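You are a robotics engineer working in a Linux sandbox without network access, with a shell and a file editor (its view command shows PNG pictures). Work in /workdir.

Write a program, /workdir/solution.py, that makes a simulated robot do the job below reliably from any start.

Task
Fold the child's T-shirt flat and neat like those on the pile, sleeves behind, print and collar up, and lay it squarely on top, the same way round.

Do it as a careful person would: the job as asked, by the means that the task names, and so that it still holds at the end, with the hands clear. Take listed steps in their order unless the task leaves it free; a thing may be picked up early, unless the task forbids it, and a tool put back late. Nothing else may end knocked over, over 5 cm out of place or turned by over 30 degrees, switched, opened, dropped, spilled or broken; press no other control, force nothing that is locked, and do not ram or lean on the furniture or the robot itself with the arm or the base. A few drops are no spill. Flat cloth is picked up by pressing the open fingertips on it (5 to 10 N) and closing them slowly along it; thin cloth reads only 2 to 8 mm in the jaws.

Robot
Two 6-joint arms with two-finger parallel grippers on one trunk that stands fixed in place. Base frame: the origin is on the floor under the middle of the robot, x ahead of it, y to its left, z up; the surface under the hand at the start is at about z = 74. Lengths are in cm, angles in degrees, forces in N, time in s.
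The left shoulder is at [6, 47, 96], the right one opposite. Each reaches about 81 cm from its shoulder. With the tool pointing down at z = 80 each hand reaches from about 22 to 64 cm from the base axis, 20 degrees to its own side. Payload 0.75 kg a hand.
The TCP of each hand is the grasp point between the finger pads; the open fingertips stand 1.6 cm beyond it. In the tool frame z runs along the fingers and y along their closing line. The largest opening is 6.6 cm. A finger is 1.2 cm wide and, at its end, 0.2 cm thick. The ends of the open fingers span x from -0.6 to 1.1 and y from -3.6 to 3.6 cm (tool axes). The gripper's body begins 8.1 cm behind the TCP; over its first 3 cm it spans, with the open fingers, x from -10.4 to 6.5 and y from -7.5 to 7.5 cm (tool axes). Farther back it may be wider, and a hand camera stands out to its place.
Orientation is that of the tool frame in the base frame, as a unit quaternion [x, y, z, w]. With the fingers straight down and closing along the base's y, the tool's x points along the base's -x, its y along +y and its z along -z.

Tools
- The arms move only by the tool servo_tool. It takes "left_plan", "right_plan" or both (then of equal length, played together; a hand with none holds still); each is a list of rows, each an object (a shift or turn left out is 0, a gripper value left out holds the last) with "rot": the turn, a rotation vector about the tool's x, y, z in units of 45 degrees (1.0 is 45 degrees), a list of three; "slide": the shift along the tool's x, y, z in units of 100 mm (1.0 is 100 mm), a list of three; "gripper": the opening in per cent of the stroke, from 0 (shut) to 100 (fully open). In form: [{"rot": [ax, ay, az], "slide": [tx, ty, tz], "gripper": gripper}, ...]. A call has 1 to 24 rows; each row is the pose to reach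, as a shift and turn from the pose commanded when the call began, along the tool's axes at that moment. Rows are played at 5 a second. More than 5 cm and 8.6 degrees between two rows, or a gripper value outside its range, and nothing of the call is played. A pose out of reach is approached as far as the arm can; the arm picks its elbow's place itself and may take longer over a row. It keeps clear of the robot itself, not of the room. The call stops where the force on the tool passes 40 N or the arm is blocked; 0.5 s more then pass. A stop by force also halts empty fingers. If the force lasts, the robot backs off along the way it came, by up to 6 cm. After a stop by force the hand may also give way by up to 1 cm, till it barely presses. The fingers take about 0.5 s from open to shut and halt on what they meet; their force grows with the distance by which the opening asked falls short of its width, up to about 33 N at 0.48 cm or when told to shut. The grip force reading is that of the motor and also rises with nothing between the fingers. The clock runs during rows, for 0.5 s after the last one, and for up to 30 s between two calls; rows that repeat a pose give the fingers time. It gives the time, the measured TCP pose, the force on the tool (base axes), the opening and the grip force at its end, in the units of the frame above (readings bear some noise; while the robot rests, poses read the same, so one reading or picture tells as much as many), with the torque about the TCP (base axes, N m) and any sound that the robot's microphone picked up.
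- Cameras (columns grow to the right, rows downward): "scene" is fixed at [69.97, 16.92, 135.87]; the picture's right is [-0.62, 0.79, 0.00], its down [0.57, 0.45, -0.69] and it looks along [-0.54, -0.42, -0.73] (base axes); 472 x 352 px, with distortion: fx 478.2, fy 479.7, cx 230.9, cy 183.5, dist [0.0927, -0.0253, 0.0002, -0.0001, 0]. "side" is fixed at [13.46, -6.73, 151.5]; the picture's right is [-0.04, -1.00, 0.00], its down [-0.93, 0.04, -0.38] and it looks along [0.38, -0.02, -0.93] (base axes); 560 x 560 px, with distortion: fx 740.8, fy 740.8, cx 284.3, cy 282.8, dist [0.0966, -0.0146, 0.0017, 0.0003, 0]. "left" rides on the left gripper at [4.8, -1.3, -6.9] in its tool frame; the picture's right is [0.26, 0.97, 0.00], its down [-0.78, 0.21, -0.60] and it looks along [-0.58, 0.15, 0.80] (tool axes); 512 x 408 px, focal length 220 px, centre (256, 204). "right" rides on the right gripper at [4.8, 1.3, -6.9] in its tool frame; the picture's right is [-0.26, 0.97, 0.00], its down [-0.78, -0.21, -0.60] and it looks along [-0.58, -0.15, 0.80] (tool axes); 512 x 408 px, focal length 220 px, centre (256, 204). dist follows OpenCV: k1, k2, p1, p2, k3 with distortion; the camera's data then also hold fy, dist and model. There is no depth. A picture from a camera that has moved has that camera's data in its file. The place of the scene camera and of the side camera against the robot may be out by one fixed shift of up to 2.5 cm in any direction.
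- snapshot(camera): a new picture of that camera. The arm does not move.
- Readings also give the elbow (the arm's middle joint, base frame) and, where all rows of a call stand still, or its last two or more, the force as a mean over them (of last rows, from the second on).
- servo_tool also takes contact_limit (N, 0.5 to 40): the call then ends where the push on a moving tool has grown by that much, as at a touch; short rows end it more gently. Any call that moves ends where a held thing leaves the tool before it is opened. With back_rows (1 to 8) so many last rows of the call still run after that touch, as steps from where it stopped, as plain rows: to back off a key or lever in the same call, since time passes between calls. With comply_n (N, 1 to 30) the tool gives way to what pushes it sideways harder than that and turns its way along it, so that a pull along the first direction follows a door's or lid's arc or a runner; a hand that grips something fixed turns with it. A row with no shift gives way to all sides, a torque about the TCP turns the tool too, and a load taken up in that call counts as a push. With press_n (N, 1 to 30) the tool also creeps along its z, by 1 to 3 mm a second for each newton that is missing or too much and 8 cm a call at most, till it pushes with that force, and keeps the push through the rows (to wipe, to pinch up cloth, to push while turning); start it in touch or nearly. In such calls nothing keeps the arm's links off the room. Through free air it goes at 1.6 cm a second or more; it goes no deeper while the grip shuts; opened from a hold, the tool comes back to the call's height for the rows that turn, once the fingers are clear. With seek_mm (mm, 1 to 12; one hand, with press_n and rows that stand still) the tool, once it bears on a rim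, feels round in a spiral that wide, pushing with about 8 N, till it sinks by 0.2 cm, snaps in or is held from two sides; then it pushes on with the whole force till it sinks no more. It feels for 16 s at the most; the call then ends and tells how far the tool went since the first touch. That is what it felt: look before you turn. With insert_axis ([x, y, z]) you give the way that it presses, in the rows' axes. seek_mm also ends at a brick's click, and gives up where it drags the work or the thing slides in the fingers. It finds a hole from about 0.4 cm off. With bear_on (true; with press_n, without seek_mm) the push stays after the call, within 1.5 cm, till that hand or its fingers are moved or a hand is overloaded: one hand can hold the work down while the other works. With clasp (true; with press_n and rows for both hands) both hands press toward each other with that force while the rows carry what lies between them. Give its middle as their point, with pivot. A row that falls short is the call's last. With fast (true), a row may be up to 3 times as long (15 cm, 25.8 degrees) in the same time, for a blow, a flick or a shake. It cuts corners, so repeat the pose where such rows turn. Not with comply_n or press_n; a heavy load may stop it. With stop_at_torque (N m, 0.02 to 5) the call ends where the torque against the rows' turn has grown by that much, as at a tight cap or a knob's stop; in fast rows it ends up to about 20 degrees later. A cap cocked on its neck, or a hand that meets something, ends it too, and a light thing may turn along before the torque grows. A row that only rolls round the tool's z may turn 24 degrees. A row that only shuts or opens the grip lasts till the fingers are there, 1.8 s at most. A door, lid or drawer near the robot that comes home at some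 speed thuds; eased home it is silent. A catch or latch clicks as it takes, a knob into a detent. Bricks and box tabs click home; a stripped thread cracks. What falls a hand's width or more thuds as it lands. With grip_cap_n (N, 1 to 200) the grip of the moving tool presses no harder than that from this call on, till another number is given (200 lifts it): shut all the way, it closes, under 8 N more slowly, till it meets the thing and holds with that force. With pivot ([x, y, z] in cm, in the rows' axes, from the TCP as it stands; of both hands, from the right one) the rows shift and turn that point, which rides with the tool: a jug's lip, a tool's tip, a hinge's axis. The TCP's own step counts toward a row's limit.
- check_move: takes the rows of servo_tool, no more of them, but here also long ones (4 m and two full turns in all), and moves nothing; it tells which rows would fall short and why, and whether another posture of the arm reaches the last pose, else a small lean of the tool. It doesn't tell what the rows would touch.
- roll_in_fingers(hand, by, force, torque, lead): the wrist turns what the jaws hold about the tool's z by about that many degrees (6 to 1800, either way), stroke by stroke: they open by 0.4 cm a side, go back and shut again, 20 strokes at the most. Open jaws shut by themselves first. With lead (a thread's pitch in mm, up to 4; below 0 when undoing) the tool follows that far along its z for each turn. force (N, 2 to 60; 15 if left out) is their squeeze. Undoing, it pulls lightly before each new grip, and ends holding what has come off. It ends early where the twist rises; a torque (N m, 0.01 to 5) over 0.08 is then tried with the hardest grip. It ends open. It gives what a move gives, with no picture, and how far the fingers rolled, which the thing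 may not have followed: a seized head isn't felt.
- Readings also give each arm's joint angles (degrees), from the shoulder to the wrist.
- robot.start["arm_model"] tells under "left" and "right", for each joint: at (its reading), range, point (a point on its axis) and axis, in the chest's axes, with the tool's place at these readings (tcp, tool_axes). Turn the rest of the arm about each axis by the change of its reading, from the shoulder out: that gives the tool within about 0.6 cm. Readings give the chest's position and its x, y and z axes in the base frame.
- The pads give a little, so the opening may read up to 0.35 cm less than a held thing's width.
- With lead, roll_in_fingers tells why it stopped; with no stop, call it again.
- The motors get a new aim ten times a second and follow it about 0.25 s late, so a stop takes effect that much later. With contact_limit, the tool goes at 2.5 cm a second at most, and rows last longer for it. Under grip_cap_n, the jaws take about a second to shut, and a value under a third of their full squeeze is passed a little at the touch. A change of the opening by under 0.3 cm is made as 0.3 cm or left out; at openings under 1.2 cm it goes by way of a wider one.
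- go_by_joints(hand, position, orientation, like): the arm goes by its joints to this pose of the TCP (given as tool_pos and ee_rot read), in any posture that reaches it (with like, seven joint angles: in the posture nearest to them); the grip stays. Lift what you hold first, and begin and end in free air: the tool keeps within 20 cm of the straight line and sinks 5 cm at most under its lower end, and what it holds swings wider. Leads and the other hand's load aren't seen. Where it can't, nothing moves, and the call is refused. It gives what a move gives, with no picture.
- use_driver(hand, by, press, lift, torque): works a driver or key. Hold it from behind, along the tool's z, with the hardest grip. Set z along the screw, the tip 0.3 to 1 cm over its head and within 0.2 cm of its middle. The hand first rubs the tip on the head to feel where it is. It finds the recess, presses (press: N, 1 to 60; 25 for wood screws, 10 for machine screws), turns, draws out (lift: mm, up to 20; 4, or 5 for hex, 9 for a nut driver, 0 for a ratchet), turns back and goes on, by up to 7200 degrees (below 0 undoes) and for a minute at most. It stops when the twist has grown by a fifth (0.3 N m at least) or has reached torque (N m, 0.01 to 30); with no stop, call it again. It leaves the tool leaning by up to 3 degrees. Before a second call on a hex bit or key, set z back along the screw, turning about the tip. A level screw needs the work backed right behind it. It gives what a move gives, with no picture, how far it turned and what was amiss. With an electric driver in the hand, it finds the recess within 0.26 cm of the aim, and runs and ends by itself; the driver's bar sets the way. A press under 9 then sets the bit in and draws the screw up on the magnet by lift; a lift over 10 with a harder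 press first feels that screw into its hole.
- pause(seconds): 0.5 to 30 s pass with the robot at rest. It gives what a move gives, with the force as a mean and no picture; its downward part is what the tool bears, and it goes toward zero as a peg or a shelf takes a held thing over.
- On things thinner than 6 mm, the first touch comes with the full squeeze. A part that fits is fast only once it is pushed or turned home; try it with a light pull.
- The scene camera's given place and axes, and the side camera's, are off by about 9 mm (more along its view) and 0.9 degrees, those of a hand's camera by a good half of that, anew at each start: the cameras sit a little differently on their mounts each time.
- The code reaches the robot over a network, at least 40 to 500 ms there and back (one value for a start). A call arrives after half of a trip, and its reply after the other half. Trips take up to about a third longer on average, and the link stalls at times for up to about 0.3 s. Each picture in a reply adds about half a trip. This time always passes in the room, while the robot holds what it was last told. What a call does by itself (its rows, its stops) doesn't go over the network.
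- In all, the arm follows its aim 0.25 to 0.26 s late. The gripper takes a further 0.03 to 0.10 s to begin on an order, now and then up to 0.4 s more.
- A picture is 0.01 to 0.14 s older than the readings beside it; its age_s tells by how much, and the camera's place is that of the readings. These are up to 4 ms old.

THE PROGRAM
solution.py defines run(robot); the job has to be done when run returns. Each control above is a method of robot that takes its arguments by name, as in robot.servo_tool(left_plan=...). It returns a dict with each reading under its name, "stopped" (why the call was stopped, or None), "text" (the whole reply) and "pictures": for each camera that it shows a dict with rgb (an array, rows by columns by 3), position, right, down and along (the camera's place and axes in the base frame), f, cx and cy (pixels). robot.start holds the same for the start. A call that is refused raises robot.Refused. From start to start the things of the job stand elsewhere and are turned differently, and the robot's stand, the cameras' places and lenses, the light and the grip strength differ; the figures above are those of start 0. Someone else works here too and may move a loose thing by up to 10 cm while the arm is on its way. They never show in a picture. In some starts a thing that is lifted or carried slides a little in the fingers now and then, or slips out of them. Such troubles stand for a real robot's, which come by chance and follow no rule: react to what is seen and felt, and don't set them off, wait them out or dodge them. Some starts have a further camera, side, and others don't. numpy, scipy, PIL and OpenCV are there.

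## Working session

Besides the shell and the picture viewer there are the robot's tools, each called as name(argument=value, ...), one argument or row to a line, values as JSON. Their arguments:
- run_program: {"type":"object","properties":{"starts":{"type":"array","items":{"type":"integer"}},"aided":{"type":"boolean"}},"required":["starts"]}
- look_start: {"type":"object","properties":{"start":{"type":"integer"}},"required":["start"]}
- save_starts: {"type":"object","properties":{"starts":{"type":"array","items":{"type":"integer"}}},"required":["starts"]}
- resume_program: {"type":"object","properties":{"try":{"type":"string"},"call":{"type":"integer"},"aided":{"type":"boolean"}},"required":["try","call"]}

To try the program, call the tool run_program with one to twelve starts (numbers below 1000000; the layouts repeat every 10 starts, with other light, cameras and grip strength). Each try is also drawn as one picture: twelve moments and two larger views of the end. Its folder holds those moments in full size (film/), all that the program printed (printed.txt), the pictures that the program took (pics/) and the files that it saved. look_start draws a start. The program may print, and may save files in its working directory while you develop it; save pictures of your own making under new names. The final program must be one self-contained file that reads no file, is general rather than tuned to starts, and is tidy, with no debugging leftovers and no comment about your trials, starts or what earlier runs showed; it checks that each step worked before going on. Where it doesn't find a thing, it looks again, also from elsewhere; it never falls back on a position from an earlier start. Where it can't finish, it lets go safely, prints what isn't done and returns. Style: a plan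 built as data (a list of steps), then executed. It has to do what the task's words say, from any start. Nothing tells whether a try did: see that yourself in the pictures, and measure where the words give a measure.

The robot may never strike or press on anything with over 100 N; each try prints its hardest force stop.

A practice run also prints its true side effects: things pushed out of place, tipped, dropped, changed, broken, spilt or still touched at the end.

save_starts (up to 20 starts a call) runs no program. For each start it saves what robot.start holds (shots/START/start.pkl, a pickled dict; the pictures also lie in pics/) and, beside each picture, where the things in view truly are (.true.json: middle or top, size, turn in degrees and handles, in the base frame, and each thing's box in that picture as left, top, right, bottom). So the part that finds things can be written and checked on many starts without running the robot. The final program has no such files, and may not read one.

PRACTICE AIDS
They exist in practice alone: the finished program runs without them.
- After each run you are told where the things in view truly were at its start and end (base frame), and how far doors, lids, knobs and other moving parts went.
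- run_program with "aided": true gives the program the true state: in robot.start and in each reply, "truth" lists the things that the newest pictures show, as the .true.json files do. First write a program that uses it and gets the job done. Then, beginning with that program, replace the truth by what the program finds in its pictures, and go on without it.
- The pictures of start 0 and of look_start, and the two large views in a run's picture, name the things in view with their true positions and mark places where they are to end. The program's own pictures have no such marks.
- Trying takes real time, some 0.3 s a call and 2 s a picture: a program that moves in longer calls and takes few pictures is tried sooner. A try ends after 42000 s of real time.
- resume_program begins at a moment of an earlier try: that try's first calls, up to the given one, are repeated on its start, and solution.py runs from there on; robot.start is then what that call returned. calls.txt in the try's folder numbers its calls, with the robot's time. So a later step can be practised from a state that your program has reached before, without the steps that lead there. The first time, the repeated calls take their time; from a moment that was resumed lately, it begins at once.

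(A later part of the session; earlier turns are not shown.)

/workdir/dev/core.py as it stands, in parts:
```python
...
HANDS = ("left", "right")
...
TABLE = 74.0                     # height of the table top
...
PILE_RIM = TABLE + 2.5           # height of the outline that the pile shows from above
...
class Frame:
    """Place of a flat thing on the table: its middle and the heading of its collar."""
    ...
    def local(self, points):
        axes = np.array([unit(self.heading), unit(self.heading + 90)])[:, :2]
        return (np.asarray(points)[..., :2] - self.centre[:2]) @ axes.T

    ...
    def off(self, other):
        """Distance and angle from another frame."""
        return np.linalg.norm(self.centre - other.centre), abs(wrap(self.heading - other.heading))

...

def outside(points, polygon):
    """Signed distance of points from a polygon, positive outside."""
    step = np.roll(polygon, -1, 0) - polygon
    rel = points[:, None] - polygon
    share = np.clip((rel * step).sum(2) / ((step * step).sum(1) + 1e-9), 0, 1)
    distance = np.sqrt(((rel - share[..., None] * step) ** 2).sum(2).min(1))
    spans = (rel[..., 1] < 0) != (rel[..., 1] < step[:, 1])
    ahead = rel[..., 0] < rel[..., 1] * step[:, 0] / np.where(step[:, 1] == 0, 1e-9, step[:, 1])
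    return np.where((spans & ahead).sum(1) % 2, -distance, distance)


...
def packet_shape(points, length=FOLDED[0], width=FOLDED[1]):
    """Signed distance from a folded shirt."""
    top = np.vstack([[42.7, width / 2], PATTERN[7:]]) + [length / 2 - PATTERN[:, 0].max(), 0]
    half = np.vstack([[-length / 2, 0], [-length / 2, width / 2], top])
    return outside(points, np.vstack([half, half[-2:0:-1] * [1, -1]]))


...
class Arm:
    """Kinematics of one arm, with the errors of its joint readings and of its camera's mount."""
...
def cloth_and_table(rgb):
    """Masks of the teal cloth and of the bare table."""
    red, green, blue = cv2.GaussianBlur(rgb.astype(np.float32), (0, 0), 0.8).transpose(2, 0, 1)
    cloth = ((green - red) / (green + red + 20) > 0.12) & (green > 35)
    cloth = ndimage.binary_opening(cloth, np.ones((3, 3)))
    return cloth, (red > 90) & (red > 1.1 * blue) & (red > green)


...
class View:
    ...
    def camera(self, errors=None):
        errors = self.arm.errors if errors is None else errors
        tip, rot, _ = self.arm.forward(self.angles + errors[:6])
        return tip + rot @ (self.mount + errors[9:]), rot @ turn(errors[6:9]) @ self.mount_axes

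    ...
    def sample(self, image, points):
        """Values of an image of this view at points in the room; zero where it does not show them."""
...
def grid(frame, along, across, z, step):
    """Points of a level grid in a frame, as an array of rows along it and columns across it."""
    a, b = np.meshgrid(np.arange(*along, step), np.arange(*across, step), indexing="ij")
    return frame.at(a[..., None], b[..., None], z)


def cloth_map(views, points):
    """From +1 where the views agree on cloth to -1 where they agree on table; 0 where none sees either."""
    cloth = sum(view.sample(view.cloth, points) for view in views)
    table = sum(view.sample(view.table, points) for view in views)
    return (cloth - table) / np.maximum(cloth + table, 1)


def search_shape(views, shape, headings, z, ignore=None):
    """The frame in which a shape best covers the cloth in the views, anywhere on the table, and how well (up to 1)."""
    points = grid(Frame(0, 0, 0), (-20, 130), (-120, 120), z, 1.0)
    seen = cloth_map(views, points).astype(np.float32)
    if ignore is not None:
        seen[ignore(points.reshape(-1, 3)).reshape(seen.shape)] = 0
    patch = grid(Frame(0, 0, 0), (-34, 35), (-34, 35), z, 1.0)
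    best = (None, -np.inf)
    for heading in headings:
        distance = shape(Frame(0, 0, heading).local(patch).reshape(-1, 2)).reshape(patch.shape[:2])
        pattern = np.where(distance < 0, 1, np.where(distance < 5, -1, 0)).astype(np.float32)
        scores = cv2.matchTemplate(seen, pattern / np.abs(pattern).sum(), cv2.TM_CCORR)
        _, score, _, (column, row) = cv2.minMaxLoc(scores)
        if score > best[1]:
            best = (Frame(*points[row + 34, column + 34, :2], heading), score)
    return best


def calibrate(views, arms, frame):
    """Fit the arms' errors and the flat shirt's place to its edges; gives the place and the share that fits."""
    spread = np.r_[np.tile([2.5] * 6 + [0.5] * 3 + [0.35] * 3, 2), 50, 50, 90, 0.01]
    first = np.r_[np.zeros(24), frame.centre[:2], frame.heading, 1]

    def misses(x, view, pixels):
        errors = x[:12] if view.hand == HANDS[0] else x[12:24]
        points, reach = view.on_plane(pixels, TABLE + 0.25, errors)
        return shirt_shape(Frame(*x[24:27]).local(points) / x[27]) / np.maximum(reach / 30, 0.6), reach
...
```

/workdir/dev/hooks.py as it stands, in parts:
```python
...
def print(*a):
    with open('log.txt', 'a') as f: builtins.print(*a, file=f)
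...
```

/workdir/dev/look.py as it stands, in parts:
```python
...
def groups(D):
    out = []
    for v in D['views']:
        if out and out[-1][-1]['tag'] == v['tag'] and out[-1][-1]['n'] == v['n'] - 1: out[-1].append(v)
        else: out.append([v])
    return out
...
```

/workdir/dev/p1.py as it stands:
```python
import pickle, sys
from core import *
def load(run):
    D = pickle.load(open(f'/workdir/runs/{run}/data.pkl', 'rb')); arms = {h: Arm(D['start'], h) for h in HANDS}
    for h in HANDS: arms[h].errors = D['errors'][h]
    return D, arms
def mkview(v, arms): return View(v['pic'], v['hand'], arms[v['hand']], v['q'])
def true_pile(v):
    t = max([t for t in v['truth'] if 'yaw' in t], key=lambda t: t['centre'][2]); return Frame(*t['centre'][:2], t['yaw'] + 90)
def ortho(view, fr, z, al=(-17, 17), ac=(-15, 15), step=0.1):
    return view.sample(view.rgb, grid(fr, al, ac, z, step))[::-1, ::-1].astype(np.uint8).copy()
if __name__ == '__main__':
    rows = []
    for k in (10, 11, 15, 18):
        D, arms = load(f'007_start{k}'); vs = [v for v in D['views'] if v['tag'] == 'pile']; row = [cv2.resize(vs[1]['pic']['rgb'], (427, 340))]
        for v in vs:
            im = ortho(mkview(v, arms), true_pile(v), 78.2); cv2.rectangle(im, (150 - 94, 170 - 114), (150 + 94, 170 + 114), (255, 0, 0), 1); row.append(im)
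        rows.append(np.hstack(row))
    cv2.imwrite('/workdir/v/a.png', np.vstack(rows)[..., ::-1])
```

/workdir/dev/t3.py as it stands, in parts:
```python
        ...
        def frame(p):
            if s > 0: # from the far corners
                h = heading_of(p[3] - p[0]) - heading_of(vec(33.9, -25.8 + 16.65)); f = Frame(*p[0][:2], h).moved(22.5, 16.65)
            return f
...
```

View /workdir/v/a.png

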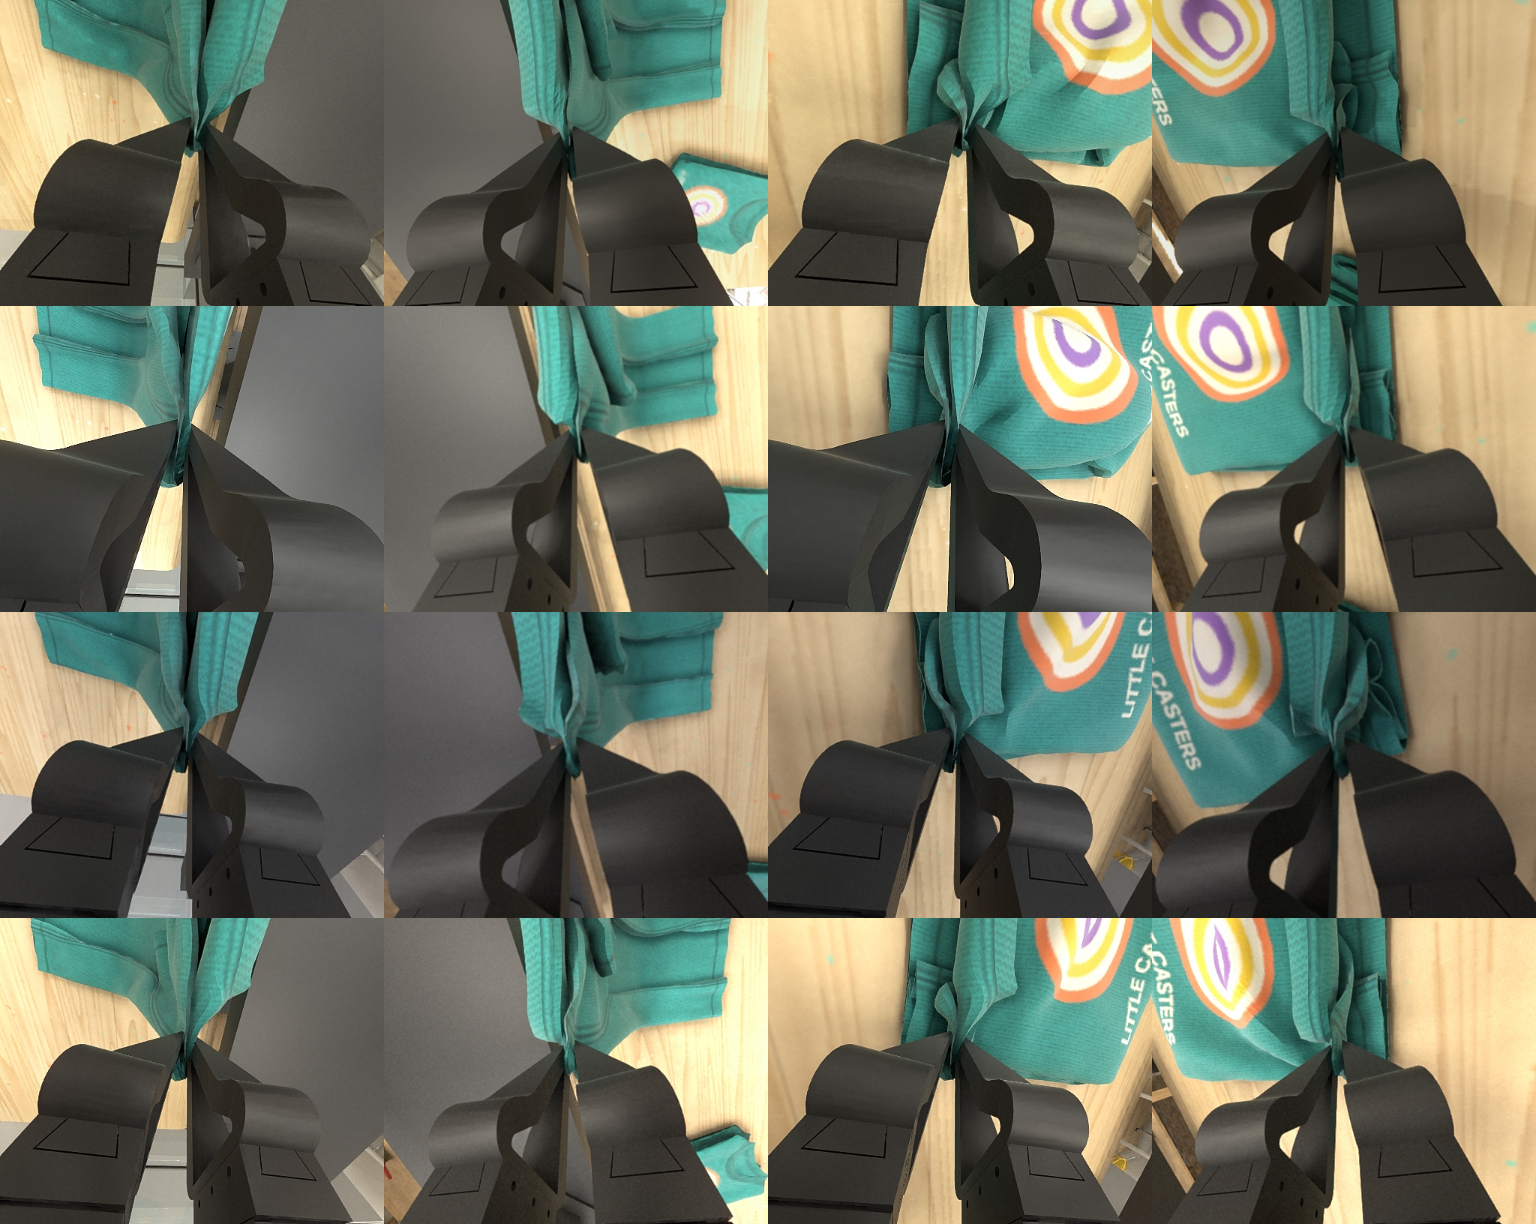

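```bash
cd /workdir/dev; cp core.py core10.py; cp job.py job10.py; cp tail.py tail10.py
python3 - <<'E'
s = open('core.py').read()
old = s[s.index('def search_shape('):s.index('def calibrate(')]
new = '''def search_shape(views, shape, z, ignore):
    """The frame in which a shape best covers the cloth in the views, anywhere on the table, and how well (up to 1)."""
    points = grid(ROOM, (-20, 130), (-120, 120), z, 1.0)
    seen = cloth_map(views, points).astype(np.float32)
    seen[ignore(points.reshape(-1, 3)).reshape(seen.shape)] = 0
    patch = grid(ROOM, (-34, 35), (-34, 35), z, 1.0)
    best = (None, -np.inf)
    for heading in range(-180, 180, 5):
        distance = shape(Frame(0, 0, heading).local(patch).reshape(-1, 2)).reshape(patch.shape[:2])
        pattern = np.where(distance < 0, 1, np.where(distance < 5, -1, 0)).astype(np.float32)
        scores = cv2.matchTemplate(seen, pattern / np.abs(pattern).sum(), cv2.TM_CCORR)
        _, score, _, (column, row) = cv2.minMaxLoc(scores)
        if score > best[1]:
            best = (Frame(*points[row + 34, column + 34, :2], heading), score)
    return best


def compare(views, shape, frame, z, ignore):
    """The areas of bare table within a shape and of stray cloth around it, and the share of it seen as cloth."""
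    points = grid(frame, (-34, 35), (-34, 35), z, 1.0)
    flat = points.reshape(-1, 3)
    distance = shape(frame.local(flat)).reshape(points.shape[:2])
    around = (distance < 10) & ~ignore(flat).reshape(distance.shape)
    bare, stray, seen = np.zeros((3, *distance.shape), bool)
    for view in views:
        place = view.camera()[0]
        slant = np.linalg.norm(points[..., :2] - place[:2], axis=2) / (place[2] - z)
        cloth, table = ((view.sample(mask, points) > 0.5) & (slant < 1.3) for mask in (view.cloth, view.table))
        bare |= table & (distance < -1.2 - 1.5 * slant)
        stray |= cloth & (distance > 1.2 + 1.5 * slant) & around
        seen |= cloth
    return bare.sum(), stray.sum(), seen[distance < 0].mean()


'''
s = s.replace(old, new)
s = s.replace('''def outside(points, polygon):''', '''ROOM = Frame(0, 0, 0)


def outside(points, polygon):''')
open('core.py','w').write(s)
E
cat > c1.py <<'E'
import sys, re, time
from look import *
np.set_printoptions(precision=2, suppress=True, linewidth=200)
for run in sys.argv[1:]:
    D, arms = load(run); G = groups(D); out = run[4:].ljust(8)
    pile = next((true_pile(v) for v in D['views'] if any('yaw' in t for t in v['truth'])), None)
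    on_pile = lambda p: packet_shape(pile.local(p)) < 3.0
    for m in D['marks']:
        step = m['tag'].split()[0]
        if not m['tag'].endswith('look') or step in ('pile','page'): continue
        g = [g for g in G if g[-1]['n'] == m['n']][0]; V = [mkview(v, arms) for v in g]; fr = Frame(*m['frame']); sz = m['sizes']
        sh, z = dict(turned=(shirt_shape, .3), near=(shirt_shape, .3), dragged=(shirt_shape, .3), far=(strip_shape, .5), strip=(strip_shape, .5), half=(printed_shape, 1.2), dock=(printed_shape, 1.2))[step]
        b, s, seen = compare(V, lambda p: sh(p, *sz), fr, TABLE + z, on_pile); out += f" {step} {b} {s} {seen:.2f} |"
    # overview with zero errors
    zero = {h: Arm(D['start'], h) for h in HANDS}
    V = [mkview(v, zero) for v in D['views'][:2]]; t = time.time()
    p, ps = search_shape(V, printed_shape, PILE_RIM, lambda p: np.zeros(len(p), bool)); s, ss = search_shape(V, shirt_shape, TABLE, lambda q: packet_shape(p.local(q)) < 3)
    print(out, f"pile {ps:.2f} off {np.array(p.off(pile))} shirt {ss:.2f} {s} {time.time()-t:.1f}s")
E
python3 c1.py $(cd ../runs; ls -d 009_* 010_start{0,11,12,15})
```

```text
start0   turned 0 0 0.91 | near 0 0 0.92 | dragged 0 2 0.93 | far 0 0 0.95 | strip 0 0 0.96 | half 0 3 0.95 | dock 0 0 0.80 | pile 0.76 off [1.36 4.  ] shirt 0.59 (44.0, -3.0) heading 0.0 1.2s
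start1   turned 0 0 0.92 | near 1 0 0.95 | dragged 0 1 0.97 | far 0 0 0.97 | strip 0 0 0.96 | half 8 2 0.83 | dock 0 0 0.79 | pile 0.88 off [0.45 3.  ] shirt 0.65 (43.0, 13.0) heading 5.0 1.2s
start10  turned 0 1 0.90 | near 0 0 0.92 | dragged 3 0 0.93 | far 0 1 0.95 | strip 0 0 0.95 | half 2 5 0.91 | dock 1 5 0.79 | pile 0.73 off [1.42 4.  ] shirt 0.55 (44.0, -2.0) heading 0.0 1.2s
start16  turned 0 0 0.93 | near 0 4 0.97 | dragged 0 1 0.96 | far 0 0 0.94 | strip 0 0 0.95 | half 0 1 0.92 | dock 0 14 0.88 | pile 0.64 off [0.45 5.  ] shirt 0.63 (44.0, -8.0) heading 5.0 1.2s
start2   turned 97 0 0.92 | near 88 0 0.95 | dragged 5 0 0.96 | far 0 0 0.98 | strip 0 2 0.97 | half 3 0 0.87 | dock 0 12 0.84 | pile 0.82 off [1.33 4.  ] shirt 0.69 (48.0, 13.0) heading 5.0 1.3s
start3   turned 0 0 0.91 | near 0 0 0.95 | dragged 2 0 0.95 | far 0 0 0.96 | strip 0 0 0.96 | half 0 0 0.93 | dock 0 1 0.72 | pile 0.78 off [1.58 1.  ] shirt 0.57 (42.0, 6.0) heading 10.0 1.5s
start4   turned 0 0 0.94 | near 3 0 0.96 | dragged 2 0 0.96 | far 1 0 0.96 | strip 11 18 0.84 | half 0 0 0.90 | dock 0 0 0.86 | pile 0.84 off [0.63 2.  ] shirt 0.62 (44.0, 13.0) heading 15.0 1.4s
start5   turned 0 0 0.89 | near 6 1 0.90 | dragged 7 1 0.92 | far 0 0 0.96 | strip 0 0 0.97 | half 0 4 0.92 | dock 0 14 0.81 | pile 0.58 off [ 1.14 86.  ] shirt 0.59 (43.0, -13.0) heading 5.0 1.5s
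start6   turned 1 0 0.92 | near 0 1 0.95 | dragged 0 0 0.92 | pile 0.67 off [1.61 0.  ] shirt 0.61 (45.0, -9.0) heading 5.0 1.4s
start7   turned 0 0 0.91 | near 0 1 0.91 | dragged 0 1 0.95 | far 0 1 0.97 | strip 0 0 0.97 | half 0 0 0.89 | dock 0 0 0.79 | pile 0.67 off [ 1.63 10.  ] shirt 0.57 (41.0, -6.0) heading 5.0 1.3s
start8   turned 1 0 0.92 | near 2 0 0.94 | dragged 0 0 0.96 | far 0 1 0.98 | strip 0 0 0.95 | half 0 1 0.90 | dock 0 0 0.84 | pile 0.76 off [1.66 4.  ] shirt 0.69 (48.0, 10.0) heading -10.0 1.1s
start9   turned 1 0 0.92 | near 0 0 0.95 | dragged 2 0 0.94 | far 0 1 0.94 | strip 0 2 0.96 | half 10 1 0.84 | dock 0 2 0.79 | pile 0.80 off [1.57 7.  ] shirt 0.55 (42.0, 3.0) heading 5.0 1.3s
start0   turned 0 0 0.92 | near 0 0 0.93 | dragged 2 0 0.92 | far 1 2 0.93 | strip 0 0 0.97 | half 0 0 0.95 | pile 0.77 off [1.36 4.  ] shirt 0.59 (44.0, -3.0) heading 0.0 1.5s
start11  turned 0 0 0.90 | near 0 0 0.91 | dragged 3 0 0.94 | far 0 2 0.96 | strip 0 3 0.95 | half 14 0 0.90 | dock 0 1 0.89 | pile 0.88 off [0.89 3.  ] shirt 0.63 (41.0, 14.0) heading 0.0 1.4s
start12  turned 2 0 0.93 | near 0 1 0.97 | dragged 2 1 0.96 | far 0 0 0.96 | strip 0 0 0.97 | half 0 0 0.91 | dock 0 0 0.90 | pile 0.78 off [2.32 1.  ] shirt 0.69 (48.0, 12.0) heading 5.0 1.5s
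start15  turned 6 0 0.94 | near 3 0 0.94 | dragged 1 0 0.95 | far 0 0 0.97 | strip 0 0 0.96 | half 0 0 0.93 | dock 0 0 0.87 | pile 0.61 off [ 0.32 96.  ] shirt 0.60 (43.0, -14.0) heading 5.0 1.3s
```

```bash
cd /workdir/dev; python3 - <<'E'
from look import *
ims=[]
for run,tag in (('009_start2','turned look'),('010_start15','turned look'),('010_start11','half look')):
    D,arms=load(run)
    for v in [v for v in D['views'] if v['tag']==tag][:2]:
        V=mkview(v,arms); im=V.rgb.copy(); m=np.dstack([V.table*255,V.cloth*255,0*V.cloth]).astype(np.uint8)
        ims.append(cv2.resize(np.vstack([im,m]),(256,408)))
D,arms=load('010_start12')
w=[cv2.resize(v['pic']['rgb'],(512,408)) for v in D['views'] if v['tag']=='tow carry' and v['hand']=='right']
cv2.imwrite('../v/a.png',np.vstack([np.hstack(ims),np.hstack(w[:3])])[...,::-1])
E
```

```text
(no output)
```

View /workdir/v/a.png

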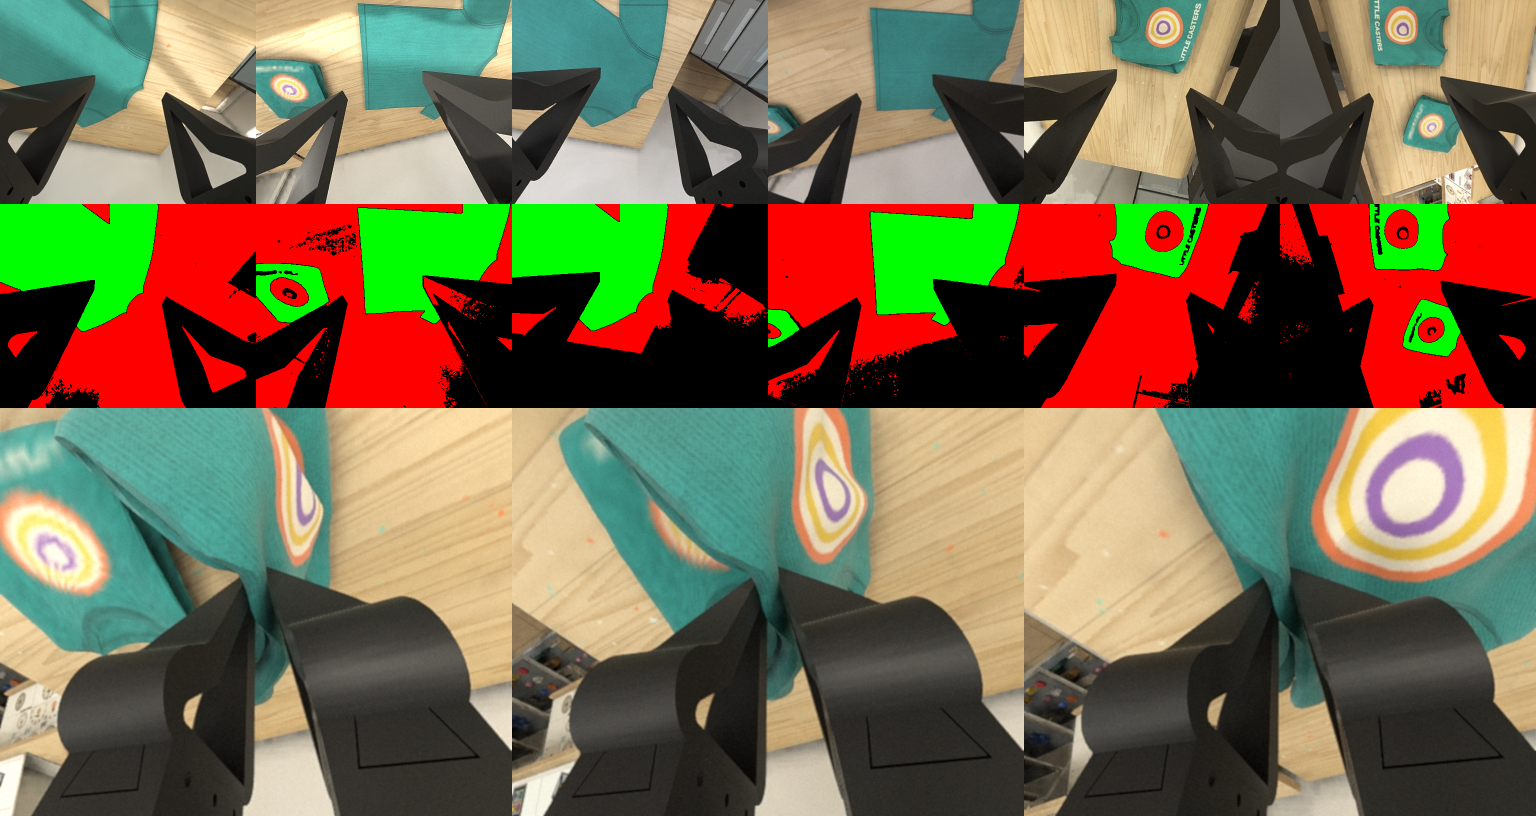

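```bash
cd /workdir/dev; python3 - <<'E'
s = open('core.py').read()
s = s.replace('''    cloth = ndimage.binary_opening(cloth, np.ones((3, 3)))
    return cloth, (red > 90) & (red > 1.1 * blue) & (red > green)
''', '''    warmth = np.where((red > 90) & (red > green), red / (blue + 1), 0)
    wood = np.median(warmth[warmth > 1.1]) if (warmth > 1.1).any() else np.inf
    return [ndimage.binary_opening(mask, np.ones((3, 3))) for mask in (cloth, warmth > max(1.1, 0.88 * wood))]
''')
s = s.replace("    return bare.sum(), stray.sum(), seen", "    return (bare & ~seen).sum(), stray.sum(), seen")
open('core.py','w').write(s)
E
python3 c1.py $(cd ../runs; ls -d 009_* 010_start{0,11,12,15})
```

```text
start0   turned 0 0 0.91 | near 0 0 0.92 | dragged 0 2 0.93 | far 0 0 0.95 | strip 0 0 0.96 | half 0 3 0.95 | dock 0 0 0.80 | pile 0.73 off [1.36 4.  ] shirt 0.59 (44.0, -3.0) heading 0.0 1.0s
start1   turned 0 0 0.92 | near 1 0 0.95 | dragged 0 1 0.97 | far 0 0 0.97 | strip 0 0 0.96 | half 8 2 0.83 | dock 0 0 0.79 | pile 0.86 off [0.45 3.  ] shirt 0.65 (44.0, 13.0) heading 5.0 1.0s
start10  turned 0 1 0.90 | near 0 0 0.92 | dragged 3 0 0.93 | far 0 1 0.95 | strip 0 0 0.95 | half 0 5 0.91 | dock 0 5 0.79 | pile 0.71 off [1.42 4.  ] shirt 0.55 (44.0, -2.0) heading 0.0 1.1s
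start16  turned 0 0 0.93 | near 0 4 0.97 | dragged 0 1 0.96 | far 0 0 0.94 | strip 0 0 0.95 | half 0 1 0.92 | dock 0 14 0.88 | pile 0.62 off [0.45 5.  ] shirt 0.63 (44.0, -8.0) heading 5.0 1.0s
start2   turned 0 0 0.92 | near 0 0 0.95 | dragged 0 0 0.96 | far 0 0 0.98 | strip 0 2 0.97 | half 3 0 0.87 | dock 0 12 0.84 | pile 0.81 off [1.33 4.  ] shirt 0.69 (48.0, 13.0) heading 5.0 0.9s
start3   turned 0 0 0.91 | near 0 0 0.95 | dragged 2 0 0.95 | far 0 0 0.96 | strip 0 0 0.96 | half 0 0 0.93 | dock 0 1 0.72 | pile 0.76 off [1.58 1.  ] shirt 0.57 (42.0, 6.0) heading 10.0 0.9s
start4   turned 0 0 0.94 | near 3 0 0.96 | dragged 2 0 0.96 | far 1 0 0.96 | strip 10 18 0.84 | half 0 0 0.90 | dock 0 0 0.86 | pile 0.81 off [0.63 2.  ] shirt 0.62 (44.0, 13.0) heading 15.0 0.9s
start5   turned 0 0 0.89 | near 3 1 0.90 | dragged 7 1 0.92 | far 0 0 0.96 | strip 0 0 0.97 | half 0 4 0.92 | dock 0 14 0.81 | pile 0.56 off [ 1.14 86.  ] shirt 0.59 (43.0, -13.0) heading 5.0 0.9s
start6   turned 1 0 0.92 | near 0 1 0.95 | dragged 0 0 0.92 | pile 0.65 off [1.61 0.  ] shirt 0.61 (45.0, -9.0) heading 5.0 1.0s
start7   turned 0 0 0.91 | near 0 1 0.91 | dragged 0 1 0.95 | far 0 1 0.97 | strip 0 0 0.97 | half 0 0 0.89 | dock 0 0 0.79 | pile 0.66 off [ 1.63 10.  ] shirt 0.57 (41.0, -6.0) heading 5.0 1.0s
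start8   turned 1 0 0.92 | near 2 0 0.94 | dragged 0 0 0.96 | far 0 1 0.98 | strip 0 0 0.95 | half 0 1 0.90 | dock 0 0 0.84 | pile 0.74 off [1.66 4.  ] shirt 0.68 (48.0, 10.0) heading -10.0 0.9s
start9   turned 0 0 0.92 | near 0 0 0.95 | dragged 2 0 0.94 | far 0 1 0.94 | strip 0 2 0.96 | half 9 1 0.84 | dock 0 2 0.79 | pile 0.78 off [1.57 7.  ] shirt 0.55 (42.0, 3.0) heading 5.0 1.0s
start0   turned 0 0 0.92 | near 0 0 0.93 | dragged 2 0 0.92 | far 1 2 0.93 | strip 0 0 0.97 | half 0 0 0.95 | pile 0.74 off [1.36 4.  ] shirt 0.59 (44.0, -3.0) heading 0.0 1.0s
start11  turned 0 0 0.90 | near 0 0 0.91 | dragged 3 0 0.94 | far 0 2 0.96 | strip 0 3 0.95 | half 11 0 0.90 | dock 0 1 0.89 | pile 0.86 off [0.89 3.  ] shirt 0.63 (41.0, 14.0) heading 0.0 1.1s
start12  turned 2 0 0.93 | near 0 1 0.97 | dragged 2 1 0.96 | far 0 0 0.96 | strip 0 0 0.97 | half 0 0 0.91 | dock 0 0 0.90 | pile 0.77 off [2.32 1.  ] shirt 0.69 (48.0, 12.0) heading 5.0 1.1s
start15  turned 6 0 0.94 | near 3 0 0.94 | dragged 1 0 0.95 | far 0 0 0.97 | strip 0 0 0.96 | half 0 0 0.93 | dock 0 0 0.87 | pile 0.59 off [ 0.32 96.  ] shirt 0.60 (43.0, -14.0) heading 5.0 1.1s
```

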